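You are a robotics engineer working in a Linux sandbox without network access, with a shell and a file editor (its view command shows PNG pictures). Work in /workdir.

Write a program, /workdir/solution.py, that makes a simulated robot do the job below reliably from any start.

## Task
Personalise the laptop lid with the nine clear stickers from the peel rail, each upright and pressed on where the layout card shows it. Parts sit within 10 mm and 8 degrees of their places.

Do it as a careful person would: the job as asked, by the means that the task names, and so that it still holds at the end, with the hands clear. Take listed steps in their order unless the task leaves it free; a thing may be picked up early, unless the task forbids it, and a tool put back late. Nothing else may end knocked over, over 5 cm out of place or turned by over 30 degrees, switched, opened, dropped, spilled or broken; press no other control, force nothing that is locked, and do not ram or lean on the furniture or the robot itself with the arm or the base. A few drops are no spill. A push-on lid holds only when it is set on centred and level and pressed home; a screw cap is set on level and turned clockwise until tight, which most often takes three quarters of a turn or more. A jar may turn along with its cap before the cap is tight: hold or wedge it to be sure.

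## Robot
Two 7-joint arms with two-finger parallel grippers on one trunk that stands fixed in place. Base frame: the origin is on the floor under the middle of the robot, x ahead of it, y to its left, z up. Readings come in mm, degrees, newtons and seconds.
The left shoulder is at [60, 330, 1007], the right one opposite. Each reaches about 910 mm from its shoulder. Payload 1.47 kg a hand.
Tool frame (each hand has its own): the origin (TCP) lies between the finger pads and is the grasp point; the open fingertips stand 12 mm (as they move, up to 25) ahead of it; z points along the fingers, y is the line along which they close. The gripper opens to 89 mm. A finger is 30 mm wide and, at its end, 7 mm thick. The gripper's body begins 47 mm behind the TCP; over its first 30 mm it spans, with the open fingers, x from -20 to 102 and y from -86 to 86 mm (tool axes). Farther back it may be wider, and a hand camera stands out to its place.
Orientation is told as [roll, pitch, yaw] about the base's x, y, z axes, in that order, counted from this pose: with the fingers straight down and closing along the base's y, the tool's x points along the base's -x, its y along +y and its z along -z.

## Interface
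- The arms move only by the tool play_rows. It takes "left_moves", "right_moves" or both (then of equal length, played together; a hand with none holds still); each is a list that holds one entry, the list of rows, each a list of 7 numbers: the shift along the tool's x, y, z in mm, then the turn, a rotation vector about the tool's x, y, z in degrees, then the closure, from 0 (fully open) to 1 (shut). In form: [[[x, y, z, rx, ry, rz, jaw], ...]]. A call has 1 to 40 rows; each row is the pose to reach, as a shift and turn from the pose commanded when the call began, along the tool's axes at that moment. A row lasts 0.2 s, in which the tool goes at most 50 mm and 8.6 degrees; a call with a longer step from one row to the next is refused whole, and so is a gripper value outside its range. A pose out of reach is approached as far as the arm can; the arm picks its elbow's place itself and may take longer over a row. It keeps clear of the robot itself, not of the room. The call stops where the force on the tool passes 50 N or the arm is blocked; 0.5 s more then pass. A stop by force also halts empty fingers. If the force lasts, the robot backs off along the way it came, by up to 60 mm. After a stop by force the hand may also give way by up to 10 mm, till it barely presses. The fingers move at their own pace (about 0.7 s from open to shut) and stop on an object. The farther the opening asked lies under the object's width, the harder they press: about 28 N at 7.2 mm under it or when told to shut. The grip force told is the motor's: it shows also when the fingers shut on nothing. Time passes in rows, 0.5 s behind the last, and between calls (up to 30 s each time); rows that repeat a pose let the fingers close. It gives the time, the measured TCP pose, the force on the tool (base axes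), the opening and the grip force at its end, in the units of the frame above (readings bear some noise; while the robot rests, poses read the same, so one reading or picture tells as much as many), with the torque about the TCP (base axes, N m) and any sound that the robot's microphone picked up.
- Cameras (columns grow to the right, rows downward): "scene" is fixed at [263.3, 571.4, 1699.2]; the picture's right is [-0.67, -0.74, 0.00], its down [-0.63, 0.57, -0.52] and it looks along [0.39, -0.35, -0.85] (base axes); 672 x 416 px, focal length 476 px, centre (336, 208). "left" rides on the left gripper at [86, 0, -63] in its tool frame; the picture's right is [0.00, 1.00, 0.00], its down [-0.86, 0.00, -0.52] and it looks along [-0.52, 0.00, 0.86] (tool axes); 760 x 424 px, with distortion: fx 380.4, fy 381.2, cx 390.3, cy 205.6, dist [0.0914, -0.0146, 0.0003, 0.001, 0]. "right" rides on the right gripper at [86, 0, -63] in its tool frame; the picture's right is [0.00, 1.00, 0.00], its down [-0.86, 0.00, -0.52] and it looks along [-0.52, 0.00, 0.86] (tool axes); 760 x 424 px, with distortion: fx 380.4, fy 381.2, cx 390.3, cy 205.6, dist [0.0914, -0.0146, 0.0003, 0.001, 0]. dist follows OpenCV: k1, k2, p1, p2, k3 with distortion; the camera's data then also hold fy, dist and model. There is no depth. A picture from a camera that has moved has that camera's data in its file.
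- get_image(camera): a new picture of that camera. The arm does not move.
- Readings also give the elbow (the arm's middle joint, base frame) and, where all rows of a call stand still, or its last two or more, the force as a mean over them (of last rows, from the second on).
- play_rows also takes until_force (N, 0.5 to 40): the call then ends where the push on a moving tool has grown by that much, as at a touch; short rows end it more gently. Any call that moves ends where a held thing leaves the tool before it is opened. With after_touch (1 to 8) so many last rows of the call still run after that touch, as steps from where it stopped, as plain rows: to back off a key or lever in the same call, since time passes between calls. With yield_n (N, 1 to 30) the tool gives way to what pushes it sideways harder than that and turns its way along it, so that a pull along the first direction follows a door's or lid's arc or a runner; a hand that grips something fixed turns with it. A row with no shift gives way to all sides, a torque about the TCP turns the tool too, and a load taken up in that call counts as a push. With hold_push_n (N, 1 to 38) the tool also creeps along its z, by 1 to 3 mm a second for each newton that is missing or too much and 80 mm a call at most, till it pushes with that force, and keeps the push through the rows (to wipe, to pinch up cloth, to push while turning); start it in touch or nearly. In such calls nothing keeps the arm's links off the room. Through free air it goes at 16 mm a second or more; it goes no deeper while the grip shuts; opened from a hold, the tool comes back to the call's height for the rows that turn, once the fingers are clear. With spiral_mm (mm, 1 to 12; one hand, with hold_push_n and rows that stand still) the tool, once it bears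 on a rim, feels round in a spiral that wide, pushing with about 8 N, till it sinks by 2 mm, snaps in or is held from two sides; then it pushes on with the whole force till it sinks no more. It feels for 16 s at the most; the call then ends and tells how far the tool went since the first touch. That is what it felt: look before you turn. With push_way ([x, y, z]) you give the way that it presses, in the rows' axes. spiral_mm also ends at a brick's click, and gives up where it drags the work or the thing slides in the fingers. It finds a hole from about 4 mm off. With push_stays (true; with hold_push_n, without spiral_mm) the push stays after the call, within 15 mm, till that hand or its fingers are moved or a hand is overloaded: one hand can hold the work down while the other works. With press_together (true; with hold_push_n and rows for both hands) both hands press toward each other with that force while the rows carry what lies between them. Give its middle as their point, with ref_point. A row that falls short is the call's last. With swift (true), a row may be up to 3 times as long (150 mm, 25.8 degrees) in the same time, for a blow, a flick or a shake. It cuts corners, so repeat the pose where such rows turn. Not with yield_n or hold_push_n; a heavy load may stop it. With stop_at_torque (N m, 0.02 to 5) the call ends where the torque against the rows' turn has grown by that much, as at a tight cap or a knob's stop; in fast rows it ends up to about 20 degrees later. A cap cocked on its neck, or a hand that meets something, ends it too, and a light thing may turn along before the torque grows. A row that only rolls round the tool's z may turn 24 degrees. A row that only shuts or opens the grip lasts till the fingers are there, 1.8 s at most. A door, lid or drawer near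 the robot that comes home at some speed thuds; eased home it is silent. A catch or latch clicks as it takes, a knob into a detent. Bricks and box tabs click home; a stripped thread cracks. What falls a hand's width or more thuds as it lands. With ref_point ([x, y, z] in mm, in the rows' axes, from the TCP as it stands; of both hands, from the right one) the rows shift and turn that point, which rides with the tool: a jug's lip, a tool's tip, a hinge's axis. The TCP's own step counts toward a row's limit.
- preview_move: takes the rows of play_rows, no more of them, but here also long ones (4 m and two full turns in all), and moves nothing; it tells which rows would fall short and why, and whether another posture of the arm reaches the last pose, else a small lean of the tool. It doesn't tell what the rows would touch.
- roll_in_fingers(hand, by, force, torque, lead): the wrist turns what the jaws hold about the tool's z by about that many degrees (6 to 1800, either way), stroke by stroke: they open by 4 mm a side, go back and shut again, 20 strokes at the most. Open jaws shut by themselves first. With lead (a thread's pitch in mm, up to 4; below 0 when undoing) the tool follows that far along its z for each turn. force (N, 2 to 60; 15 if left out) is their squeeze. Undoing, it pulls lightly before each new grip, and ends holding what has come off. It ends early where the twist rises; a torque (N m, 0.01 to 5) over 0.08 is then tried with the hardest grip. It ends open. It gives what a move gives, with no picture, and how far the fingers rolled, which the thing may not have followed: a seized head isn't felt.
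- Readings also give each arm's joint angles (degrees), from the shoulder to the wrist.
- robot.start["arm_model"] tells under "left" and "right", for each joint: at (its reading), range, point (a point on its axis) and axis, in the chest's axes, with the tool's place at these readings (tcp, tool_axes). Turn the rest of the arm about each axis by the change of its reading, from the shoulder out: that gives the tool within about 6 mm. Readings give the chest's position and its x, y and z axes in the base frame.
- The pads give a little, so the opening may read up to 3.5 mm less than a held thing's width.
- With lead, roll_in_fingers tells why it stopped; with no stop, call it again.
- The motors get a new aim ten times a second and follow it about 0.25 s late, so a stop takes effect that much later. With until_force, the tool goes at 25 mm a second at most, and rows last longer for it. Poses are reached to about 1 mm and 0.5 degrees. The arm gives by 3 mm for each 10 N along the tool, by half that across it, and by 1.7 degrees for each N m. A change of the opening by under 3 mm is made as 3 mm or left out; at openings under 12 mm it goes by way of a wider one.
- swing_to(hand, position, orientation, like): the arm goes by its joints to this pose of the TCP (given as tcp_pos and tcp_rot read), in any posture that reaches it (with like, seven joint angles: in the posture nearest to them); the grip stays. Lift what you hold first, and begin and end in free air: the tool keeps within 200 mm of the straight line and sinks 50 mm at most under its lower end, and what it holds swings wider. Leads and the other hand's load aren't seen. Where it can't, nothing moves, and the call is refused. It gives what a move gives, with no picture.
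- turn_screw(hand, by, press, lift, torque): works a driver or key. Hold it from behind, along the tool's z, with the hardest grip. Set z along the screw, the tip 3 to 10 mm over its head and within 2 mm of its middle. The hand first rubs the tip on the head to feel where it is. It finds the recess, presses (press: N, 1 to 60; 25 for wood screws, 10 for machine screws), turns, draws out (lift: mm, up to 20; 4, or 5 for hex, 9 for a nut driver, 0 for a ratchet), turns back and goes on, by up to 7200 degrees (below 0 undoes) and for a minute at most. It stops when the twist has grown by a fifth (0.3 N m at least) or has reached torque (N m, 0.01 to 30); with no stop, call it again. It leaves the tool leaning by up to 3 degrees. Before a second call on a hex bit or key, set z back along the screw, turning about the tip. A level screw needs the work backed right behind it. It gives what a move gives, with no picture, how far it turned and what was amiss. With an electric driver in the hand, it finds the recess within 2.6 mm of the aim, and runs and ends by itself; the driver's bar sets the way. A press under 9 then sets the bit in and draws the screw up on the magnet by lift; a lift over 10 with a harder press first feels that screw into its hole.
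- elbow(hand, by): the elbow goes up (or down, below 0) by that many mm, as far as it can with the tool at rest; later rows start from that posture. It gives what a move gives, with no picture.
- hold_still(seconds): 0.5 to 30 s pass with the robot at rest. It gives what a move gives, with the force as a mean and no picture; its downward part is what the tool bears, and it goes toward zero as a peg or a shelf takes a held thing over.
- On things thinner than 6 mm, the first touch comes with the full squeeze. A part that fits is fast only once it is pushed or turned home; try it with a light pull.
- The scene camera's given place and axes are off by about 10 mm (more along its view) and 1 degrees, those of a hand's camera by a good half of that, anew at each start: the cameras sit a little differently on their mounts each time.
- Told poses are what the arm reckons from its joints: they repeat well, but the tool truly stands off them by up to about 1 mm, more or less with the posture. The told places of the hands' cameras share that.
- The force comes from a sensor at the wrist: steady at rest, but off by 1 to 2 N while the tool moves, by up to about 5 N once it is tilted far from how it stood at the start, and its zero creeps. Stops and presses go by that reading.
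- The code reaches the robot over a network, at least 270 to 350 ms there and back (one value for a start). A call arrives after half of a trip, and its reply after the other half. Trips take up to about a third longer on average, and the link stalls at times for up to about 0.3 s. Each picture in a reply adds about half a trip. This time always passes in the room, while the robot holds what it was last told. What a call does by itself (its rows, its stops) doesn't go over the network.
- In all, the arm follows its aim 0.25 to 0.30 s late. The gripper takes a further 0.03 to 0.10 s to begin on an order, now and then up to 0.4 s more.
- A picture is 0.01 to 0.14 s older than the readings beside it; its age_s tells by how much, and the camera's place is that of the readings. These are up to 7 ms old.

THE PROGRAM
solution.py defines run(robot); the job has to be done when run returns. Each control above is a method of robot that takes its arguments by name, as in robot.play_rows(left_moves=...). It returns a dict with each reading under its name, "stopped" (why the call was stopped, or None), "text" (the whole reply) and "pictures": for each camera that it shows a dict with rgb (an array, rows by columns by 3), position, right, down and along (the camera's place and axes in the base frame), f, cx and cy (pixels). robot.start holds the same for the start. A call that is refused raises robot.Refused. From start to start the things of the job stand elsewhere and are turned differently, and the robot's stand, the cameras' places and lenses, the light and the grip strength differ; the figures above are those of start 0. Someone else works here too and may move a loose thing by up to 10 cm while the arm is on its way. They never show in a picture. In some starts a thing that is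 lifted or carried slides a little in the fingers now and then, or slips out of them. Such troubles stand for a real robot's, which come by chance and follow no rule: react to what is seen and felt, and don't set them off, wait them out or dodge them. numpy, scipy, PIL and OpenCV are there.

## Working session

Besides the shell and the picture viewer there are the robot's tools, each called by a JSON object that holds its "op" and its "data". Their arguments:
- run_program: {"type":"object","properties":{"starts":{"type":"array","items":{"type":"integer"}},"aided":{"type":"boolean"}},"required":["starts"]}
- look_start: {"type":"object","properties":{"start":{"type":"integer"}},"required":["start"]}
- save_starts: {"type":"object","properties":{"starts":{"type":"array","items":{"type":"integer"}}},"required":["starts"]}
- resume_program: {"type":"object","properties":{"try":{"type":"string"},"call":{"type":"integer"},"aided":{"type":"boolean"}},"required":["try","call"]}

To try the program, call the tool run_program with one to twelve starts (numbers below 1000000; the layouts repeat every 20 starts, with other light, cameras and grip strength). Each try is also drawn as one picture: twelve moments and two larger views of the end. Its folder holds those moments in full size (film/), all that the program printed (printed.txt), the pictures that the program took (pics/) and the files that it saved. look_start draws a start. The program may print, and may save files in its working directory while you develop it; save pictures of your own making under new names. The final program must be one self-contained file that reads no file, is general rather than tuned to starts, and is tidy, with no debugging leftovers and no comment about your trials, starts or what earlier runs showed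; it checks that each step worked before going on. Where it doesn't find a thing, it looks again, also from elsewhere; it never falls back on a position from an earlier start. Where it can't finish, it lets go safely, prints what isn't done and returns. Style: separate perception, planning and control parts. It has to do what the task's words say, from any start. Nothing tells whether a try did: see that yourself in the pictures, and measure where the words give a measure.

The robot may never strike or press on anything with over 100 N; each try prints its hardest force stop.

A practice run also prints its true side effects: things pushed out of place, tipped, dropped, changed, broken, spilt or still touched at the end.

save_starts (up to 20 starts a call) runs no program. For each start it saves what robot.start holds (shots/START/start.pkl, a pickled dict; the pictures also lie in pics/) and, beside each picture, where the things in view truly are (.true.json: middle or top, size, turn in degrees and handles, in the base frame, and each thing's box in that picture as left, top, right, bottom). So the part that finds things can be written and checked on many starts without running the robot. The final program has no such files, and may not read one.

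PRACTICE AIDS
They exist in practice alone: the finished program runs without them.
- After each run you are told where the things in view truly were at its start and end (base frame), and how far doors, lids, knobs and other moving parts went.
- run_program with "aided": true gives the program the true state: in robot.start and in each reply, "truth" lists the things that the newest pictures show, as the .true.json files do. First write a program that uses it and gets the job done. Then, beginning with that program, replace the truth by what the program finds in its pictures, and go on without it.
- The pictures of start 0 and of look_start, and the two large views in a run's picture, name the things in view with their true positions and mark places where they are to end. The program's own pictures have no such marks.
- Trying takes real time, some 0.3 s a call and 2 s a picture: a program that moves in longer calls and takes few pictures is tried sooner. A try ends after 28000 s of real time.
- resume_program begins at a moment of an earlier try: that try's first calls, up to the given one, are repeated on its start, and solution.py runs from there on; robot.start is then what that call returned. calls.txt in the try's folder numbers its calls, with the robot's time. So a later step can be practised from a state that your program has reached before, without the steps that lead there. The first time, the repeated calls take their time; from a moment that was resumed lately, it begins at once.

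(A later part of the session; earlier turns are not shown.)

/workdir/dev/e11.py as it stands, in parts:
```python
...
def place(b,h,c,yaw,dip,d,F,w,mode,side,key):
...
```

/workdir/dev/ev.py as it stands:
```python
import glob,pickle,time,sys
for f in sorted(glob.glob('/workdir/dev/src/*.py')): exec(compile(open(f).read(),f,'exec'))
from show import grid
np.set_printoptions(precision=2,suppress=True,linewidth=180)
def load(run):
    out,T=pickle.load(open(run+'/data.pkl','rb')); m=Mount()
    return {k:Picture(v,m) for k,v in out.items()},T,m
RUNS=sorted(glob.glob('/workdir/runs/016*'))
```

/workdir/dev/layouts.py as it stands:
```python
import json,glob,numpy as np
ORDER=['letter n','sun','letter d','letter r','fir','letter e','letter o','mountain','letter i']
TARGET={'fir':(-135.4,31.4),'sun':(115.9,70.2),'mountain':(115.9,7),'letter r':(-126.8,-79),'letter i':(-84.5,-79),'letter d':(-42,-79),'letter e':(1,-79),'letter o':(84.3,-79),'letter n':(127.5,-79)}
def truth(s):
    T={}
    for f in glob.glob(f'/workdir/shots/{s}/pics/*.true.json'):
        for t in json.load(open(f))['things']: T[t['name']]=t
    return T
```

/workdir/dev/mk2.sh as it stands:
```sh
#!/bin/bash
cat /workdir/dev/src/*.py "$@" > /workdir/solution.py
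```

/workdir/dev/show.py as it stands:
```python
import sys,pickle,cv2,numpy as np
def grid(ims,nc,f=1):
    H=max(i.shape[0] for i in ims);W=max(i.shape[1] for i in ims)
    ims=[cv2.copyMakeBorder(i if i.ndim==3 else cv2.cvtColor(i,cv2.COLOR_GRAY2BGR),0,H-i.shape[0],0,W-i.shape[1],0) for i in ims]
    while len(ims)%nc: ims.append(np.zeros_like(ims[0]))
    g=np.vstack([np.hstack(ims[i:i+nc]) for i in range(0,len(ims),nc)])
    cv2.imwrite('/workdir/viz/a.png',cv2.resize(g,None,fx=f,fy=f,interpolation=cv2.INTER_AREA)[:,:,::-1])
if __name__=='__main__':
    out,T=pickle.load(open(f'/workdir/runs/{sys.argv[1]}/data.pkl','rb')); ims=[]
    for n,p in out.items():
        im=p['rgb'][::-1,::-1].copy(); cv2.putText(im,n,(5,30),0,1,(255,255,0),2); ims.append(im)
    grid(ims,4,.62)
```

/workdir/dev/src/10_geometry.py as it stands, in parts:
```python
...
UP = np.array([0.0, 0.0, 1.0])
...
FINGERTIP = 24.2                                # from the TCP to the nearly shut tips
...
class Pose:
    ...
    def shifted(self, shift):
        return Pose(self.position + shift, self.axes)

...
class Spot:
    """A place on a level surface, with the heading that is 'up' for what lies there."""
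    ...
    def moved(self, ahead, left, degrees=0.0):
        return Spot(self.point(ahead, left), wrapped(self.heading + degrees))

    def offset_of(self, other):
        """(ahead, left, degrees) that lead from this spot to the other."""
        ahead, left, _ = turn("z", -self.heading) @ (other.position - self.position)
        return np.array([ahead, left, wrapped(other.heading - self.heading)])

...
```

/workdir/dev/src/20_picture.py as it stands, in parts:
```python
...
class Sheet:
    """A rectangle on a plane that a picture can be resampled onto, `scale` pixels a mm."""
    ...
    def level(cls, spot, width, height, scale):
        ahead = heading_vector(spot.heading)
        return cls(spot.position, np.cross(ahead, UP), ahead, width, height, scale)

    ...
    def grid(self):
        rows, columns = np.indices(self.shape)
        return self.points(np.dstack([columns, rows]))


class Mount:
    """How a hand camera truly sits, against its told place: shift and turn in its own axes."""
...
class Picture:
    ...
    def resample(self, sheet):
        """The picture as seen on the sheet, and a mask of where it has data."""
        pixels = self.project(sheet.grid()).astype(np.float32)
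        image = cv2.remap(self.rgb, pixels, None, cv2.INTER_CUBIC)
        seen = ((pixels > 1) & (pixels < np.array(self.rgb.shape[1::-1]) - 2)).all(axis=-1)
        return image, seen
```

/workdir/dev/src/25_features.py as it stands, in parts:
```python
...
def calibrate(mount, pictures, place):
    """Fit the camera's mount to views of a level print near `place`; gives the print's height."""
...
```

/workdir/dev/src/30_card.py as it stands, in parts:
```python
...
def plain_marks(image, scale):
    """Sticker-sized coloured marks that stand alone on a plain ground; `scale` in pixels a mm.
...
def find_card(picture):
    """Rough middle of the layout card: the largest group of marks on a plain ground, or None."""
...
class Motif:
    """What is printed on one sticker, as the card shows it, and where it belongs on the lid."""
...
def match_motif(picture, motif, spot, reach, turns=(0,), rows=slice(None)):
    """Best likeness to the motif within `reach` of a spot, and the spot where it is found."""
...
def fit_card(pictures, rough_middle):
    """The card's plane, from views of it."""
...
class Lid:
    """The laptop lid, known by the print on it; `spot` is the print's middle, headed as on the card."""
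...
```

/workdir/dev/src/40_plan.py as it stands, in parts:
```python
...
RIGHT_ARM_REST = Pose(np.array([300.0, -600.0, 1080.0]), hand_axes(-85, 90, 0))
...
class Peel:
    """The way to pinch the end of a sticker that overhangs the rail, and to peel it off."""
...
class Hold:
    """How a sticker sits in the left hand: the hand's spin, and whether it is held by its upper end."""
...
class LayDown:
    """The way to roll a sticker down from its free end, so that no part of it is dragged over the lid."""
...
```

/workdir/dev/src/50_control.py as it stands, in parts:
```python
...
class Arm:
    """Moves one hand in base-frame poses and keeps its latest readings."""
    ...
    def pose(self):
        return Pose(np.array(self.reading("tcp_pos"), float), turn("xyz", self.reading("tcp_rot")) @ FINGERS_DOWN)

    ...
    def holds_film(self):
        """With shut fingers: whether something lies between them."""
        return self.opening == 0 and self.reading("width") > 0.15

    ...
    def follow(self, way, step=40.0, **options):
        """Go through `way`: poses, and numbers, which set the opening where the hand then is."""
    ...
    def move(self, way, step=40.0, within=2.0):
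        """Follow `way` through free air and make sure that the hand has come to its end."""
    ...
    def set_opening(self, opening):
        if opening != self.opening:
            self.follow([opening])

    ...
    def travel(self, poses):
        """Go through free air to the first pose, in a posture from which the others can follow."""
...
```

```bash
cd /workdir/runs; for s in 0 6 9; do echo == $s; grep -v '^$' 018_start$s/printed.txt | grep -v END | cut -c1-170; done
```

```text
== 0
calib [50, 50, 50, 50, 50, 50, 50, 50, 50, 50, 50, 50, 50, 50, 50] 0.07 0.4
## read_card call 21 t 51.3 w 88.8 88.8 
##   lid [664.3 348.9 779.8] -0.2 mount [-0.6  0.3 -4.6 -0.1 -0.  -0.3] 9
## survey_rail call 29 t 74.5 w 88.8 88.8 
##    sun [600.3  40.5 811.5] -3.6 [ 0.3 -0.5 -0.6]
##    fir [ 591.3 -109.6  811.5] -3.6 [ 0.3 -0.6 -0.6]
##    mountain [ 582.1 -258.8  811.5] -3.6 [ 0.1  0.2 -0.6]
##    letter d [597.2  -9.5 811.5] -3.6 [ 0.2 -0.5 -0.6]
##    letter o [ 585.  -209.1  811.5] -3.6 [ 0.  -0.1 -0.6]
##    letter n [603.4  90.6 811.5] -3.6 [ 0.4  0.6 -0.6]
##    letter r [594.2 -59.8 811.5] -3.6 [ 0.2 -0.8 -0.6]
##    letter i [ 578.5 -309.   811.5] -3.6 [-0.5  0.  -0.6]
##    letter e [ 588.  -159.4  811.5] -3.6 [-0.  -0.4 -0.6]
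## peel call 35 t 93.2 w 0.3 88.8 [letter i: off [   2.  -728.5   -4. ] tilt 31 z [906.0, 934.0]]
## laid 0.94 [ 1.4 -1.1  0. ]
## release call 46 t 112.7 w 0.0 88.8 [letter i: off [10.  -0.5  0. ] tilt 0 z [777.0, 778.0]]
## lay call 46 t 112.7 w 0.0 88.8 [letter i: off [10.  -0.5  0. ] tilt 0 z [777.0, 778.0]]
## rub_down call 51 t 125.4 w 0.0 88.8 [letter i: off [10.  -0.5  0. ] tilt 0 z [777.0, 778.0]]
## check 0.97 [ 9.4 -1.1  0. ]
## peel call 59 t 139.3 w 0.3 88.8 [mountain: off [ -81.  -477.1   -3. ] tilt 31 z [907.0, 934.0]]
## laid 0.83 [0.9 0.1 3. ]
## release call 70 t 159.2 w 0.0 88.8 [mountain: off [ 4.   0.9 -1. ] tilt 0 z [777.0, 778.0]]
## lay call 70 t 159.2 w 0.0 88.8 [mountain: off [ 4.   0.9 -1. ] tilt 0 z [777.0, 778.0]]
## rub_down call 75 t 171.9 w 0.0 88.8 [mountain: off [ 4.   0.9 -1. ] tilt 0 z [777.0, 778.0]]
## check 0.97 [6.8 0.4 0. ]
## peel call 83 t 186.1 w 0.3 88.8 [letter o: off [   8.  -458.7   -3. ] tilt 31 z [908.0, 935.0]]
## laid 0.93 [ 1.6 -1.6  0. ]
## release call 94 t 205.9 w 0.0 88.8 [letter o: off [ 6.   1.3 -2. ] tilt 0 z [777.0, 778.0]]
## lay call 94 t 205.9 w 0.0 88.8 [letter o: off [ 6.   1.3 -2. ] tilt 0 z [777.0, 778.0]]
## rub_down call 99 t 218.6 w 0.0 88.8 [letter o: off [ 6.   1.3 -2. ] tilt 0 z [777.0, 778.0]]
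## check 0.92 [ 7.2 -0.6 -3. ]
## peel call 107 t 232.5 w 0.3 88.8 [letter e: off [   9. -492.   -3.] tilt 31 z [908.0, 935.0]]
## laid 0.87 [-0.2 -0.6 -3. ]
## release call 118 t 252.1 w 0.0 88.8 [letter e: off [0. 1. 0.] tilt 0 z [777.0, 778.0]]
## lay call 118 t 252.1 w 0.0 88.8 [letter e: off [0. 1. 0.] tilt 0 z [777.0, 778.0]]
## rub_down call 123 t 264.8 w 0.0 88.8 [letter e: off [0. 1. 0.] tilt 0 z [777.0, 778.0]]
## check 0.95 [-0.2  0.1  0. ]
## peel call 131 t 279.0 w 0.3 88.8 [fir: off [ -96.4 -579.4   -3. ] tilt 31 z [909.0, 935.0]]
## laid 0.78 [ 3.4 -2.3  6. ]
## release call 142 t 299.2 w 0.0 88.8 [fir: off [2.6 0.6 0. ] tilt 0 z [777.0, 778.0]]
## lay call 142 t 299.2 w 0.0 88.8 [fir: off [2.6 0.6 0. ] tilt 0 z [777.0, 778.0]]
## rub_down call 147 t 311.9 w 0.0 88.8 [fir: off [2.6 0.6 0. ] tilt 0 z [777.0, 778.0]]
## check 0.99 [ 2.4 -0.4  0. ]
##   TROUBLE in peel it no longer lies where it was seen
## peel call 155 t 323.8 w 30.1 88.8 [letter r: off [  28.  -520.8   -3. ] tilt 0 z [810.0, 810.0]]
Not done: it no longer lies where it was seen
== 6
calib [50, 50, 50, 50, 50, 50, 50, 50, 50, 50, 50, 50, 50, 50, 50] 0.08 0.22
##   TROUBLE in read_card 10 stickers were read off the card
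## read_card call 21 t 50.7 w 88.8 88.8 
##   lid [712.8 297.7 777.5] -0.0 mount [ 0.8  2.7 -5.1 -0.6 -0.5  0.3] 10
calib [50, 50, 50, 50, 50, 50, 50, 50, 50, 50, 50, 50, 50, 50, 50] 0.09 0.26
##   TROUBLE in read_card 10 stickers were read off the card
## read_card call 41 t 104.3 w 88.8 88.8 
##   lid [712.3 300.1 778.8] -0.1 mount [ 0.7  3.1 -6.  -0.6 -0.5  0.4] 10
calib [50, 50, 50, 50, 50, 50, 50, 50, 50, 50, 50, 50, 50, 50, 50] 0.07 0.26
##   TROUBLE in read_card 10 stickers were read off the card
## read_card call 61 t 158.7 w 88.8 88.8 
##   lid [710.9 304.4 778.6] -0.0 mount [ 0.8  3.1 -5.7 -0.6 -0.5  0.4] 10
calib [50, 50, 50, 50, 50, 50, 50, 50, 50, 50, 50, 50, 50, 50, 50] 0.09 0.29
## read_card call 83 t 217.6 w 88.8 88.8 
##   lid [708.2 303.2 777.7] -0.1 mount [ 0.6  2.7 -5.1 -0.6 -0.5  0.3] 9
## survey_rail call 91 t 241.2 w 88.8 88.8 
##    sun [568.9 -43.4 809.5] 9.2 [-0.1 -0.3  0.2]
##    fir [ 593.9 -191.3  809.5] 9.2 [-0.1 -0.3  0.2]
##    mountain [ 617.9 -339.6  809.5] 9.2 [-0.2 -0.6  0.2]
##    letter r [ 585.2 -142.1  809.5] 9.2 [-0.8  0.1  0.2]
##    letter d [577.  -92.5 809.5] 9.2 [0.1 0.5 0.2]
##    letter e [ 602.4 -241.3  809.5] 9.2 [ 0.3 -0.3  0.2]
##    letter o [ 610.2 -290.1  809.5] 9.2 [ 0.2 -0.1  0.2]
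##    letter n [560.4   6.4 809.5] 9.2 [-0.5  0.5  0.2]
##    letter i [ 626.8 -389.   809.5] 9.2 [-0.2  0.1  0.2]
## peel call 98 t 265.3 w 88.8 0.4 [letter i: off [   0.  -760.5    9. ] tilt 31 z [907.0, 934.0]]
solution.py:1024: UserWarning: Gimbal lock detected. Setting third angle to zero since it is not possible to uniquely determine all angles.
  try: return f(self,*a,**k)
## hand_over call 105 t 286.5 w 0.4 30.0 [letter i: off [-186.  -369.5  149. ] tilt 90 z [1001.0, 1040.0]]
## laid 0.96 [-1.3 -1.1  0. ]
## release call 116 t 307.1 w 0.0 30.0 [letter i: off [ 0.  -0.5  0. ] tilt 0 z [777.0, 778.0]]
## lay call 116 t 307.1 w 0.0 30.0 [letter i: off [ 0.  -0.5  0. ] tilt 0 z [777.0, 778.0]]
## rub_down call 121 t 320.3 w 0.0 30.0 [letter i: off [ 0.  -0.5  0. ] tilt 0 z [777.0, 778.0]]
## check 0.98 [-1.3 -1.   0. ]
## peel call 129 t 339.2 w 0.0 0.4 [mountain: off [ -95.  -510.1    9. ] tilt 31 z [906.0, 933.0]]
## hand_over call 136 t 360.2 w 0.4 30.0 [mountain: off [-272.  -168.1  159. ] tilt 90 z [1002.0, 1041.0]]
## laid 0.91 [-2.1 -5.4 -3. ]
## release call 147 t 380.0 w 0.0 30.0 [mountain: off [-2.  -2.1  0. ] tilt 0 z [777.0, 778.0]]
## lay call 147 t 380.0 w 0.0 30.0 [mountain: off [-2.  -2.1  0. ] tilt 0 z [777.0, 778.0]]
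##   TROUBLE in rub_down the left hand did not reach its pose (None)
## rub_down call 151 t 391.3 w 0.0 30.0 [mountain: off [-2.  -2.1  0. ] tilt 0 z [777.0, 778.0]]
Not done: the left hand did not reach its pose (None)
== 9
calib [50, 50, 50, 50, 50, 50, 50, 50, 50, 50, 50, 50, 50, 50, 50] 0.09 0.37
## read_card call 21 t 52.0 w 89.0 89.0 
##   lid [583.2 258.3 778. ] -178.8 mount [-2.   7.9 -3.6  0.6 -0.4  0.4] 9
## survey_rail call 29 t 73.8 w 89.0 89.0 
##    sun [569.9 -57.5 809.8] -10.0 [ 0.9 -0.4  0. ]
##    fir [ 544.4 -205.4  809.8] -10.0 [ 0.4 -0.3  0. ]
##    mountain [ 518.1 -353.2  809.8] -10.0 [ 0.1 -0.2  0. ]
##    letter r [ 553.1 -156.4  809.8] -10.0 [ 1.1 -0.2  0. ]
##    letter i [ 509.2 -402.4  809.8] -10.0 [-0.7 -0.5  0. ]
##    letter d [ 561.7 -106.7  809.8] -10.0 [0.7 0.4 0. ]
##    letter e [ 535.8 -255.2  809.8] -10.0 [ 0.8 -0.1  0. ]
##    letter n [578.6  -8.1 809.8] -10.0 [ 0.6 -0.   0. ]
##    letter o [ 527.1 -303.6  809.8] -10.0 [0.  0.4 0. ]
## peel call 36 t 104.2 w 89.0 0.3 [letter i: off [186.7 587.7 169. ] tilt 31 z [905.0, 932.0]]
solution.py:1024: UserWarning: Gimbal lock detected. Setting third angle to zero since it is not possible to uniquely determine all angles.
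  try: return f(self,*a,**k)
## hand_over call 43 t 129.7 w 0.3 30.1 [letter i: off [249.7 182.6  76. ] tilt 90 z [999.0, 1037.0]]
REFUSED it found no way there; nothing moved
##   TROUBLE in lay the left hand did not reach its pose (None)
## lay call 45 t 134.7 w 0.3 30.1 [letter i: off [146.  -25.7  30. ] tilt 119 z [922.0, 972.0]]
Not done: the left hand did not reach its pose (None)
```

```bash
cd /workdir/runs; for s in 16; do echo == $s; grep -v '^$' 018_start$s/printed.txt | grep -v END | cut -c1-170; done; ls 018_start16/pics | head -80 | tr '\n' ' '; head -30 018_start16/calls.txt
```

```text
== 16
calib [50, 50, 50, 50, 50, 50, 50, 50, 50, 50, 50, 50, 50, 50, 50] 0.08 0.5
## read_card call 21 t 43.0 w 88.7 88.7 
##   lid [716.1 250.4 779.6] -0.2 mount [  3.   -1.  -12.4  -0.4  -0.6   0.4] 9
## survey_rail call 29 t 65.9 w 88.7 88.7 
##    sun [644.2 -77.6 812. ] -6.8 [ 0.4 -1.6 -0.8]
##    fir [ 627.1 -226.4  812. ] -6.8 [ 0.3 -1.4 -0.8]
##    mountain [ 610.1 -375.1  812. ] -6.8 [ 0.2 -1.  -0.8]
##    letter n [649.2 -27.9 812. ] -6.8 [-0.5 -2.  -0.8]
##    letter r [ 632.5 -177.1  812. ] -6.8 [-0.2 -2.2 -0.8]
##    letter i [ 603.9 -424.5  812. ] -6.8 [-0.1 -0.5 -0.8]
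##    letter d [ 638.4 -127.1  812. ] -6.8 [ 0.6 -1.  -0.8]
##    letter e [ 621.7 -276.6  812. ] -6.8 [ 0.9 -1.5 -0.8]
##    letter o [ 616.2 -325.9  812. ] -6.8 [ 0.4 -1.8 -0.8]
## peel call 36 t 94.2 w 88.7 0.3 [letter i: off [ -22.  -742.5   -7. ] tilt 31 z [908.0, 935.0]]
solution.py:1024: UserWarning: Gimbal lock detected. Setting third angle to zero since it is not possible to uniquely determine all angles.
  try: return f(self,*a,**k)
REFUSED it found no way there; nothing moved
## hand_over call 44 t 119.6 w 0.3 30.1 [letter i: off [-186.  -316.5   72. ] tilt 90 z [999.0, 1037.0]]
## laid 0.96 [-0.2 -0.5 -3. ]
## release call 55 t 140.2 w 0.0 30.1 [letter i: off [-3.   1.5  0. ] tilt 0 z [777.0, 778.0]]
## lay call 55 t 140.2 w 0.0 30.1 [letter i: off [-3.   1.5  0. ] tilt 0 z [777.0, 778.0]]
## rub_down call 60 t 153.6 w 0.0 30.1 [letter i: off [-3.   1.5  0. ] tilt 0 z [777.0, 778.0]]
## check 0.99 [-3.7  0.5  0. ]
## peel call 68 t 174.9 w 0.0 0.3 [mountain: off [-103.  -491.1   -7. ] tilt 31 z [908.0, 935.0]]
REFUSED it found no way there; nothing moved
## hand_over call 76 t 201.0 w 0.3 30.1 [mountain: off [-272.  -118.1  144. ] tilt 90 z [1000.0, 1038.0]]
## laid 0.87 [ 0.1 -2.1  0. ]
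## release call 87 t 221.9 w 0.0 30.1 [mountain: off [-7.   0.9  0. ] tilt 0 z [777.0, 778.0]]
## lay call 87 t 221.9 w 0.0 30.1 [mountain: off [-7.   0.9  0. ] tilt 0 z [777.0, 778.0]]
## rub_down call 92 t 236.6 w 0.0 30.1 [mountain: off [-7.   0.9  0. ] tilt 0 z [777.0, 778.0]]
## check 0.99 [-5.4 -0.6  0. ]
## peel call 100 t 252.9 w 0.3 30.1 [letter o: off [ -11.  -473.7   -7. ] tilt 31 z [907.0, 934.0]]
## laid 0.86 [1.3 0.4 0. ]
## release call 111 t 273.1 w 0.0 30.1 [letter o: off [3.  3.3 0. ] tilt 0 z [777.0, 778.0]]
## lay call 111 t 273.1 w 0.0 30.1 [letter o: off [3.  3.3 0. ] tilt 0 z [777.0, 778.0]]
## rub_down call 116 t 286.5 w 0.0 30.1 [letter o: off [3.  3.3 0. ] tilt 0 z [777.0, 778.0]]
## check 0.91 [ 3.1  1.4 -3. ]
## peel call 124 t 301.3 w 0.3 30.1 [letter e: off [  -4. -507.   -7.] tilt 32 z [906.0, 934.0]]
## laid 0.87 [ 1.5  1.3 -3. ]
## release call 135 t 321.8 w 0.0 30.1 [letter e: off [2. 3. 0.] tilt 0 z [777.0, 778.0]]
## lay call 135 t 321.8 w 0.0 30.1 [letter e: off [2. 3. 0.] tilt 0 z [777.0, 778.0]]
## rub_down call 140 t 335.0 w 0.0 30.1 [letter e: off [2. 3. 0.] tilt 0 z [777.0, 778.0]]
## check 0.95 [1.3 1.7 0. ]
## peel call 148 t 349.5 w 0.3 30.1 [fir: off [-111.4 -593.4   -6. ] tilt 31 z [907.0, 934.0]]
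## laid 0.73 [ 3.4 -2.2  9. ]
## release call 159 t 370.6 w 0.0 30.1 [fir: off [2.6 0.6 1. ] tilt 0 z [777.0, 778.0]]
## lay call 159 t 370.6 w 0.0 30.1 [fir: off [2.6 0.6 1. ] tilt 0 z [777.0, 778.0]]
## rub_down call 164 t 383.8 w 0.0 30.1 [fir: off [2.6 0.6 1. ] tilt 0 z [777.0, 778.0]]
## check 0.98 [2.2 0.3 0. ]
## peel call 172 t 398.9 w 0.3 30.1 [letter r: off [   7.  -534.8   -7. ] tilt 31 z [907.0, 934.0]]
## laid 0.87 [ 1.6 -0.1  0. ]
## release call 183 t 419.8 w 0.0 30.1 [letter r: off [11.   0.2  0. ] tilt 0 z [777.0, 778.0]]
## lay call 183 t 419.8 w 0.0 30.1 [letter r: off [11.   0.2  0. ] tilt 0 z [777.0, 778.0]]
## rub_down call 188 t 433.0 w 0.0 30.1 [letter r: off [11.   0.2  0. ] tilt 0 z [777.0, 778.0]]
## check 0.98 [10.2  0.2  0. ]
## peel call 196 t 448.1 w 0.3 30.1 [letter d: off [  12. -401.   -6.] tilt 31 z [907.0, 934.0]]
## laid 0.87 [ 1.2 -0.4  3. ]
## release call 207 t 468.8 w 0.0 30.1 [letter d: off [1. 2. 0.] tilt 0 z [777.0, 778.0]]
## lay call 207 t 468.8 w 0.0 30.1 [letter d: off [1. 2. 0.] tilt 0 z [777.0, 778.0]]
## rub_down call 212 t 481.8 w 0.0 30.1 [letter d: off [1. 2. 0.] tilt 0 z [777.0, 778.0]]
## check 0.97 [0.9 1.  0. ]
## peel call 220 t 497.1 w 0.3 30.1 [sun: off [-132.2 -194.1   -7. ] tilt 31 z [906.0, 933.0]]
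## laid 0.91 [ 1.6 -0.3 -3. ]
## release call 231 t 518.7 w 0.0 30.1 [sun: off [-13.2   2.9   0. ] tilt 0 z [777.0, 778.0]]
## lay call 231 t 518.7 w 0.0 30.1 [sun: off [-13.2   2.9   0. ] tilt 0 z [777.0, 778.0]]
## rub_down call 236 t 532.4 w 0.0 30.1 [sun: off [-13.2   2.9   0. ] tilt 0 z [777.0, 778.0]]
## check 0.98 [-13.9   1.2   0. ]
## peel call 244 t 547.7 w 0.3 30.1 [letter n: off [  21.  -134.5   -7. ] tilt 31 z [907.0, 934.0]]
## laid 0.89 [ 1.1 -1.4  3. ]
## release call 255 t 568.4 w 0.0 30.1 [letter n: off [ 5.   1.5 -1. ] tilt 0 z [777.0, 778.0]]
## lay call 255 t 568.4 w 0.0 30.1 [letter n: off [ 5.   1.5 -1. ] tilt 0 z [777.0, 778.0]]
## rub_down call 260 t 581.4 w 0.0 30.1 [letter n: off [ 5.   1.5 -1. ] tilt 0 z [777.0, 778.0]]
## check 0.92 [5.4 1.5 0. ]
000_left.json 000_left.png 000_right.json 000_right.png 000_scene.json 000_scene.png 004_left.json 004_left.png 007_left.json 007_left.png 010_left.json 010_left.png 012_left.json 012_left.png 015_left.json 015_left.png 017_left.json 017_left.png 020_left.json 020_left.png 022_left.json 022_left.png 025_left.json 025_left.png 027_left.json 027_left.png 030_left.json 030_left.png 033_left.json 033_left.png 035_left.json 035_left.png 038_left.json 038_left.png 045_left.json 045_left.png 061_left.json 061_left.png 064_left.json 064_left.png 067_left.json 067_left.png 080_left.json 080_left.png 086_left.json 086_left.png 101_left.json 101_left.png 104_left.json 104_left.png 107_left.json 107_left.png 119_left.json 119_left.png 125_left.json 125_left.png 129_left.json 129_left.png 132_left.json 132_left.png 135_left.json 135_left.png 146_left.json 146_left.png 152_left.json 152_left.png 157_left.json 157_left.png 159_left.json 159_left.png 162_left.json 162_left.png 173_left.json 173_left.png 179_left.json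 179_left.png 183_left.json 183_left.png 185_left.json 185_left.png 1 3.4 s swing_to
2 5.8 s swing_to
3 6.2 s get_image
4 14.4 s swing_to
5 14.8 s get_image
6 21.9 s swing_to
7 22.3 s get_image
8 25.0 s swing_to
9 25.4 s get_image
10 28.1 s swing_to
11 28.4 s get_image
12 31.2 s swing_to
13 31.6 s get_image
14 33.9 s swing_to
15 34.3 s get_image
16 37.7 s swing_to
17 38.1 s get_image
18 39.7 s swing_to
19 40.1 s get_image
20 43.0 s swing_to
21 43.4 s get_image
22 52.6 s swing_to
23 53.0 s get_image
24 60.1 s swing_to
25 60.5 s get_image
26 63.0 s swing_to
27 63.4 s get_image
28 65.9 s swing_to
29 66.3 s get_image
30 79.5 s swing_to
```

```bash
cd /workdir/dev; ls ../runs/018_start0/pics | grep png | tr '\n' ' '; cat > rp.py <<'E'
from ev import *
import json
def pics(run):
    m=Mount(); out=[]
    for f in sorted(glob.glob(f'/workdir/runs/{run}/pics/*_left.png'))[1:]:
        d=json.load(open(f[:-3]+'json')); d['rgb']=cv2.imread(f)[:,:,::-1]; out.append(Picture(d,m))
    try:
        e,p,h,M=pickle.load(open(f'/workdir/runs/{run}/state.pkl','rb')); m.error=e; ms=[]
        for v in M: k=Motif.__new__(Motif); k.__dict__.update(v); ms.append(k)
        return out,Spot(p,h),ms
    except FileNotFoundError: return out,None,None
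from layouts import TARGET
def name(m): return min(TARGET,key=lambda k:np.hypot(TARGET[k][0]+22+m.place[1],TARGET[k][1]-20.5-m.place[0]))
E
cat ../runs/018_start0/pics/004_left.json; python - <<'E'
import sys; sys.path.insert(0,'/workdir/dev')
from rp import *
P,_,_=pics('018_start0'); Q,_,_=pics('018_start6')
grid([p.rgb for p in P[-6:]+Q[1:4]],3,.7)
E
```

```text
000_left.png 000_right.png 000_scene.png 004_left.png 007_left.png 010_left.png 013_left.png 016_left.png 018_left.png 021_left.png 023_left.png 026_left.png 028_left.png 031_left.png 034_left.png 036_left.png 038_left.png 045_left.png 050_left.png 053_left.png 057_left.png 069_left.png 075_left.png 080_left.png 083_left.png 086_left.png 099_left.png 104_left.png 109_left.png 111_left.png 115_left.png 127_left.png 132_left.png 137_left.png 139_left.png 142_left.png 154_left.png 159_left.png 164_left.png 166_left.png 170_left.png 181_left.png 187_left.png {"position": [498.0, 255.6, 1247.4], "right": [-0.2576, 0.9661, -0.0194], "down": [0.7789, 0.2195, 0.5874], "along": [0.5716, 0.1362, -0.8091], "f": 380.4, "cx": 390.3, "cy": 205.6, "fy": 381.2, "dist": [0.0914, -0.0146, 0.0003, 0.001, 0], "model": "radial", "age_s": 0.035}
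```

View /workdir/viz/a.png

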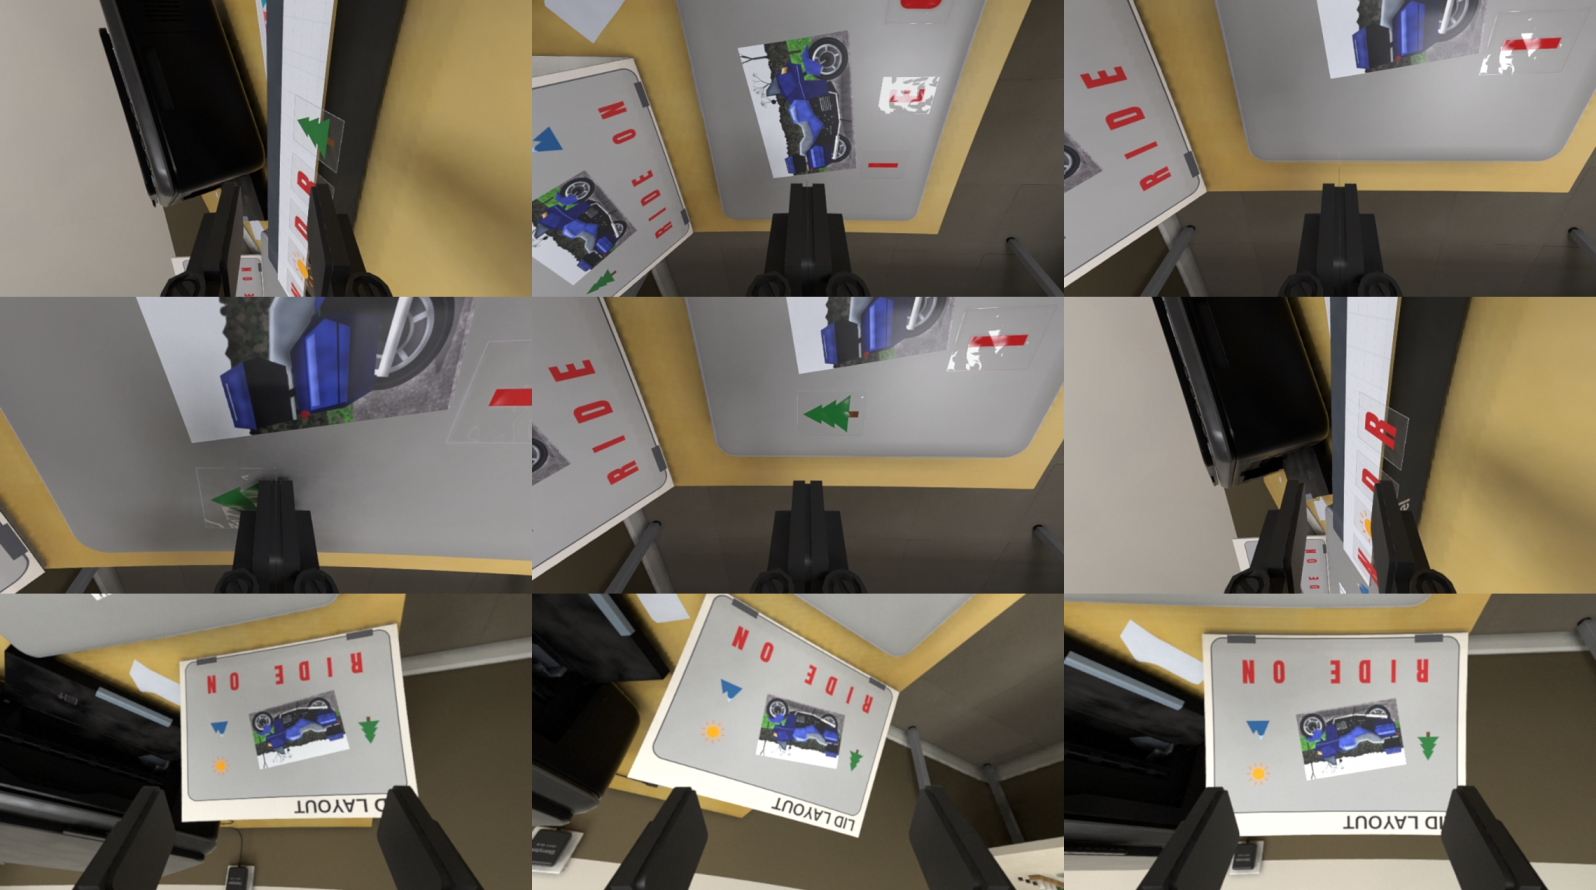

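```bash
cd /workdir/dev; python - <<'E'
from rp import *
P,lid,M=pics('018_start0'); N={name(m):m for m in M}
print(match_motif(P[-1],N['letter r'],Spot(np.array([594.2,-59.8,811.5]),-3.6),12))
print(match_motif(P[-6],N['fir'],Spot(np.array([591.3,-109.6,811.5]),-3.6),12))
print(match_motif(P[-1],N['letter r'],Spot(np.array([594.2,-59.8,810]),-3.6),12))
print(match_motif(P[-6],N['fir'],Spot(np.array([591.3,-109.6,810]),-3.6),12))
ims=[]
for z in (811.5,): ims+=[P[-1].resample(Sheet.level(Spot(np.array([594.2,-59.8,z]),-3.6),70,80,4))[0]]
Q,lid,M=pics('018_start6')
c=find_card(Q[0]); card=fit_card(Q[1:4],c); L=Lid(Q[7],lid.position,Q[3],card)
im,seen=Q[3].resample(L.on_card); b,_=plain_marks(im,2.); im=im.copy()
for x in b.astype(int): cv2.rectangle(im,tuple(x[:2].tolist()),tuple(x[2:].tolist()),(0,255,0),1)
print(b); grid(ims+[im],2,1)
E
```

```text
(0.9772365689277649, Spot(position=array([590.29, -60.77, 811.5 ]), heading=-3.5999999999999943))
(0.9829621911048889, Spot(position=array([ 587.7 , -110.57,  811.5 ]), heading=-3.5999999999999943))
(0.9813374876976013, Spot(position=array([592.19, -59.63, 810.  ]), heading=-3.5999999999999943))
(0.9855887293815613, Spot(position=array([ 589.51, -109.47,  810.  ]), heading=-3.5999999999999943))
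[[623. 160. 690. 225.]
 [123. 231. 185. 315.]
 [623. 295. 690. 350.]
 [323. 458. 358. 526.]
 [413. 457. 442. 525.]
 [575. 458. 609. 525.]
 [663. 457. 698. 525.]
 [156. 458. 190. 526.]
 [250. 458. 264. 526.]]
```

View /workdir/viz/a.png

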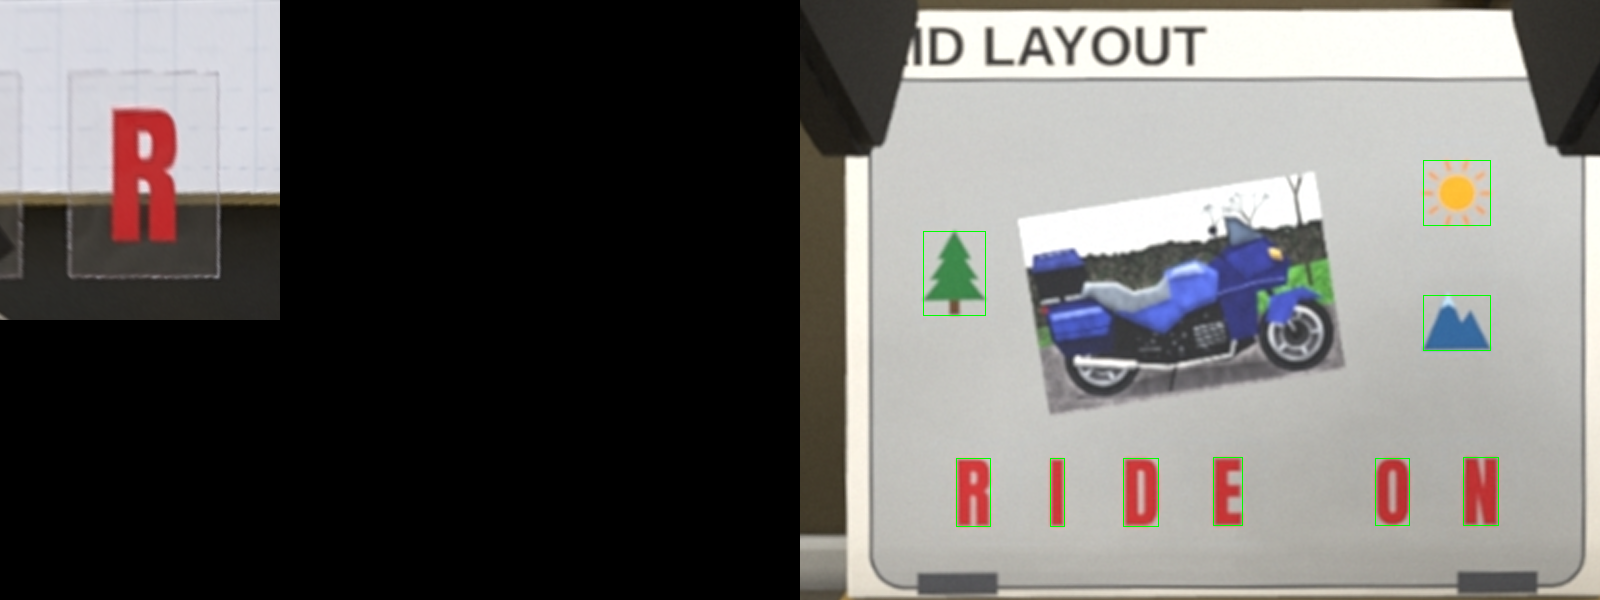

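```bash
cd /workdir/dev; python - <<'E'
from rp import *
Q,lid,M=pics('018_start6'); ims=[]
for k in (0,10,20):
  with np.errstate(all='ignore'):
    c=find_card(Q[k]); z=calibrate(Q[0].mount,Q[k+4:k+10],lid.position); card=fit_card(Q[k+1:k+4],c); L=Lid(Q[k+7],lid.position,Q[k+3],card)
    im,seen=Q[k+3].resample(L.on_card); b,_=plain_marks(im,2.); im=im.copy()
    for x in b.astype(int): cv2.rectangle(im,tuple(x[:2].tolist()),tuple(x[2:].tolist()),(0,255,0),2)
    print(len(b)); ims.append(im)
grid(ims,3,.6)
E
```

```text
calib [50, 50, 50, 50, 50, 50, 50, 50, 50, 50, 50, 50, 50, 50, 50] 0.09 0.23
9
calib [50, 50, 50, 50, 50, 50, 50, 50, 50, 50, 50, 50, 50, 50, 50] 0.08 0.23
10
calib [50, 50, 50, 50, 50, 50, 50, 50, 50, 50, 50, 50, 50, 50, 50] 0.09 0.27
10
```

View /workdir/viz/a.png

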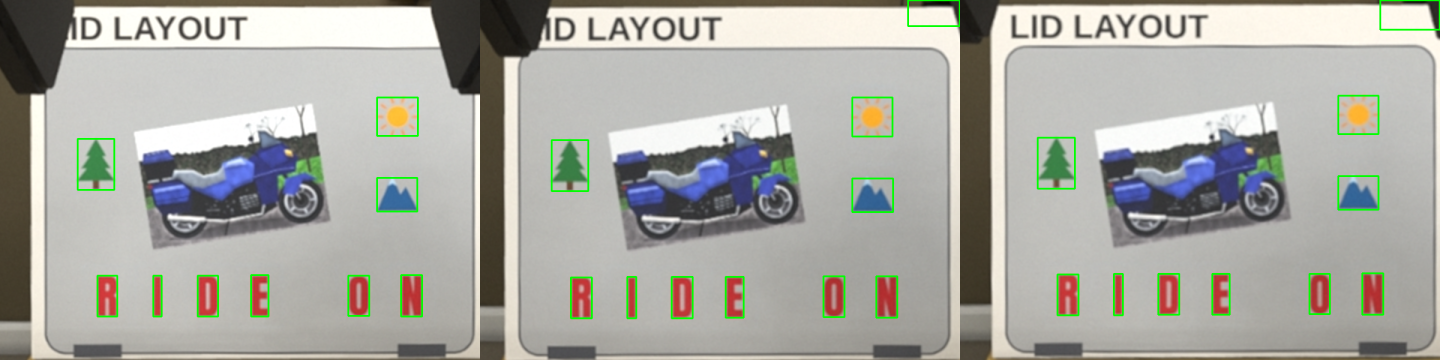

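```bash
cd /workdir/dev; cat > e12.py <<'E'

np.set_printoptions(precision=1,suppress=True,linewidth=200)
# F, opening, hand shift while opening
SETS={-111:(6,16,0),-179:(12,16,0),-207:(18,16,0),-166:(25,16,0),-110:(12,16,-8),-185:(18,16,-8),-130:(18,13,0),-136:(25,16,-8),-146:(12,16,8),-150:(6,16,8),-164:(18,24,0),-177:(32,16,0)}
def run(robot):
    rd=dict(robot.start); L=Arm(robot,'left',rd); R=Arm(robot,'right',rd); T={}
    def tr(k):
        T.update({t['name']:t for t in rd['truth']}); return T[k]
    R.travel([RIGHT_ARM_REST])
    r=tr('sticker peel rail'); F,w,sh=SETS[int(r['centre'][1])]
    rail=Spot(np.array(r['centre'])*[1,1,0]+810*UP,r['yaw']+90); lap=np.array(tr('laptop')['centre'],float)
    keys=['letter n','sun','letter d','letter r','fir','letter e']
    print('## set',F,w,sh)
    for i,(dd,dip) in enumerate(((0,90),(2,90),(-2,90),(0,80),(2,80),(-2,80))):
        k=f'clear {keys[i]} sticker'; s=Spot(np.array(tr(k)['centre'],float),rail.heading)
        way=Peel(s.moved(dd,0),90); L.set_opening(30); L.travel(way.key_poses); L.move([way.ready]+way.approach); L.move([0]+way.lift)
        place=Spot(np.array([lap[0]-75,lap[1]-130+50*i,777.5]),0)
        def st():
            t=tr(k); o=place.offset_of(Spot(np.array(t['centre'],float),t['yaw']+90))
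            return f"({o[0]:.0f},{o[1]:.0f},{o[2]:.0f}) top{t['foot_top_z'][1]-778:.0f} tip{L.pose.position[2]-FINGERTIP*np.sin(np.radians(dip))-777.5:.1f} F{rd['left_wrist_force'][2]:.0f}"
        lay=LayDown(place,Hold(90,False),dip,place)
        L.travel([lay.hover.shifted(40*UP)]+lay.key_poses[1:]); L.move([lay.hover]+lay.roll)
        L.follow([L.pose]*7,hold_push_n=F); log=[st()]
        if sh==0: L.follow([w,L.pose,L.pose],hold_push_n=F)
        else:
            p=L.pose; L.opening=w; L.follow([p.shifted(sh*lay.ahead),p.shifted(sh*lay.ahead),p.shifted(sh*lay.ahead),p.shifted(sh*lay.ahead)],hold_push_n=F)
        log.append(st())
        L.follow([L.pose.shifted(-(26+sh)*lay.ahead)],step=3,hold_push_n=min(F,12)); log.append(st())
        L.follow([L.pose.shifted(15*UP-5*lay.ahead)],step=8); L.follow([0]); log.append(st())
        print('##',(14+dd,dip),' | '.join(log),'HELD' if L.holds_film() else '',flush=True)
        if L.holds_film(): break
        L.move([lay.hover.shifted(40*UP)])
    print('\n'*3000)
E
./mk2.sh e12.py
```

```text
(no output)
```

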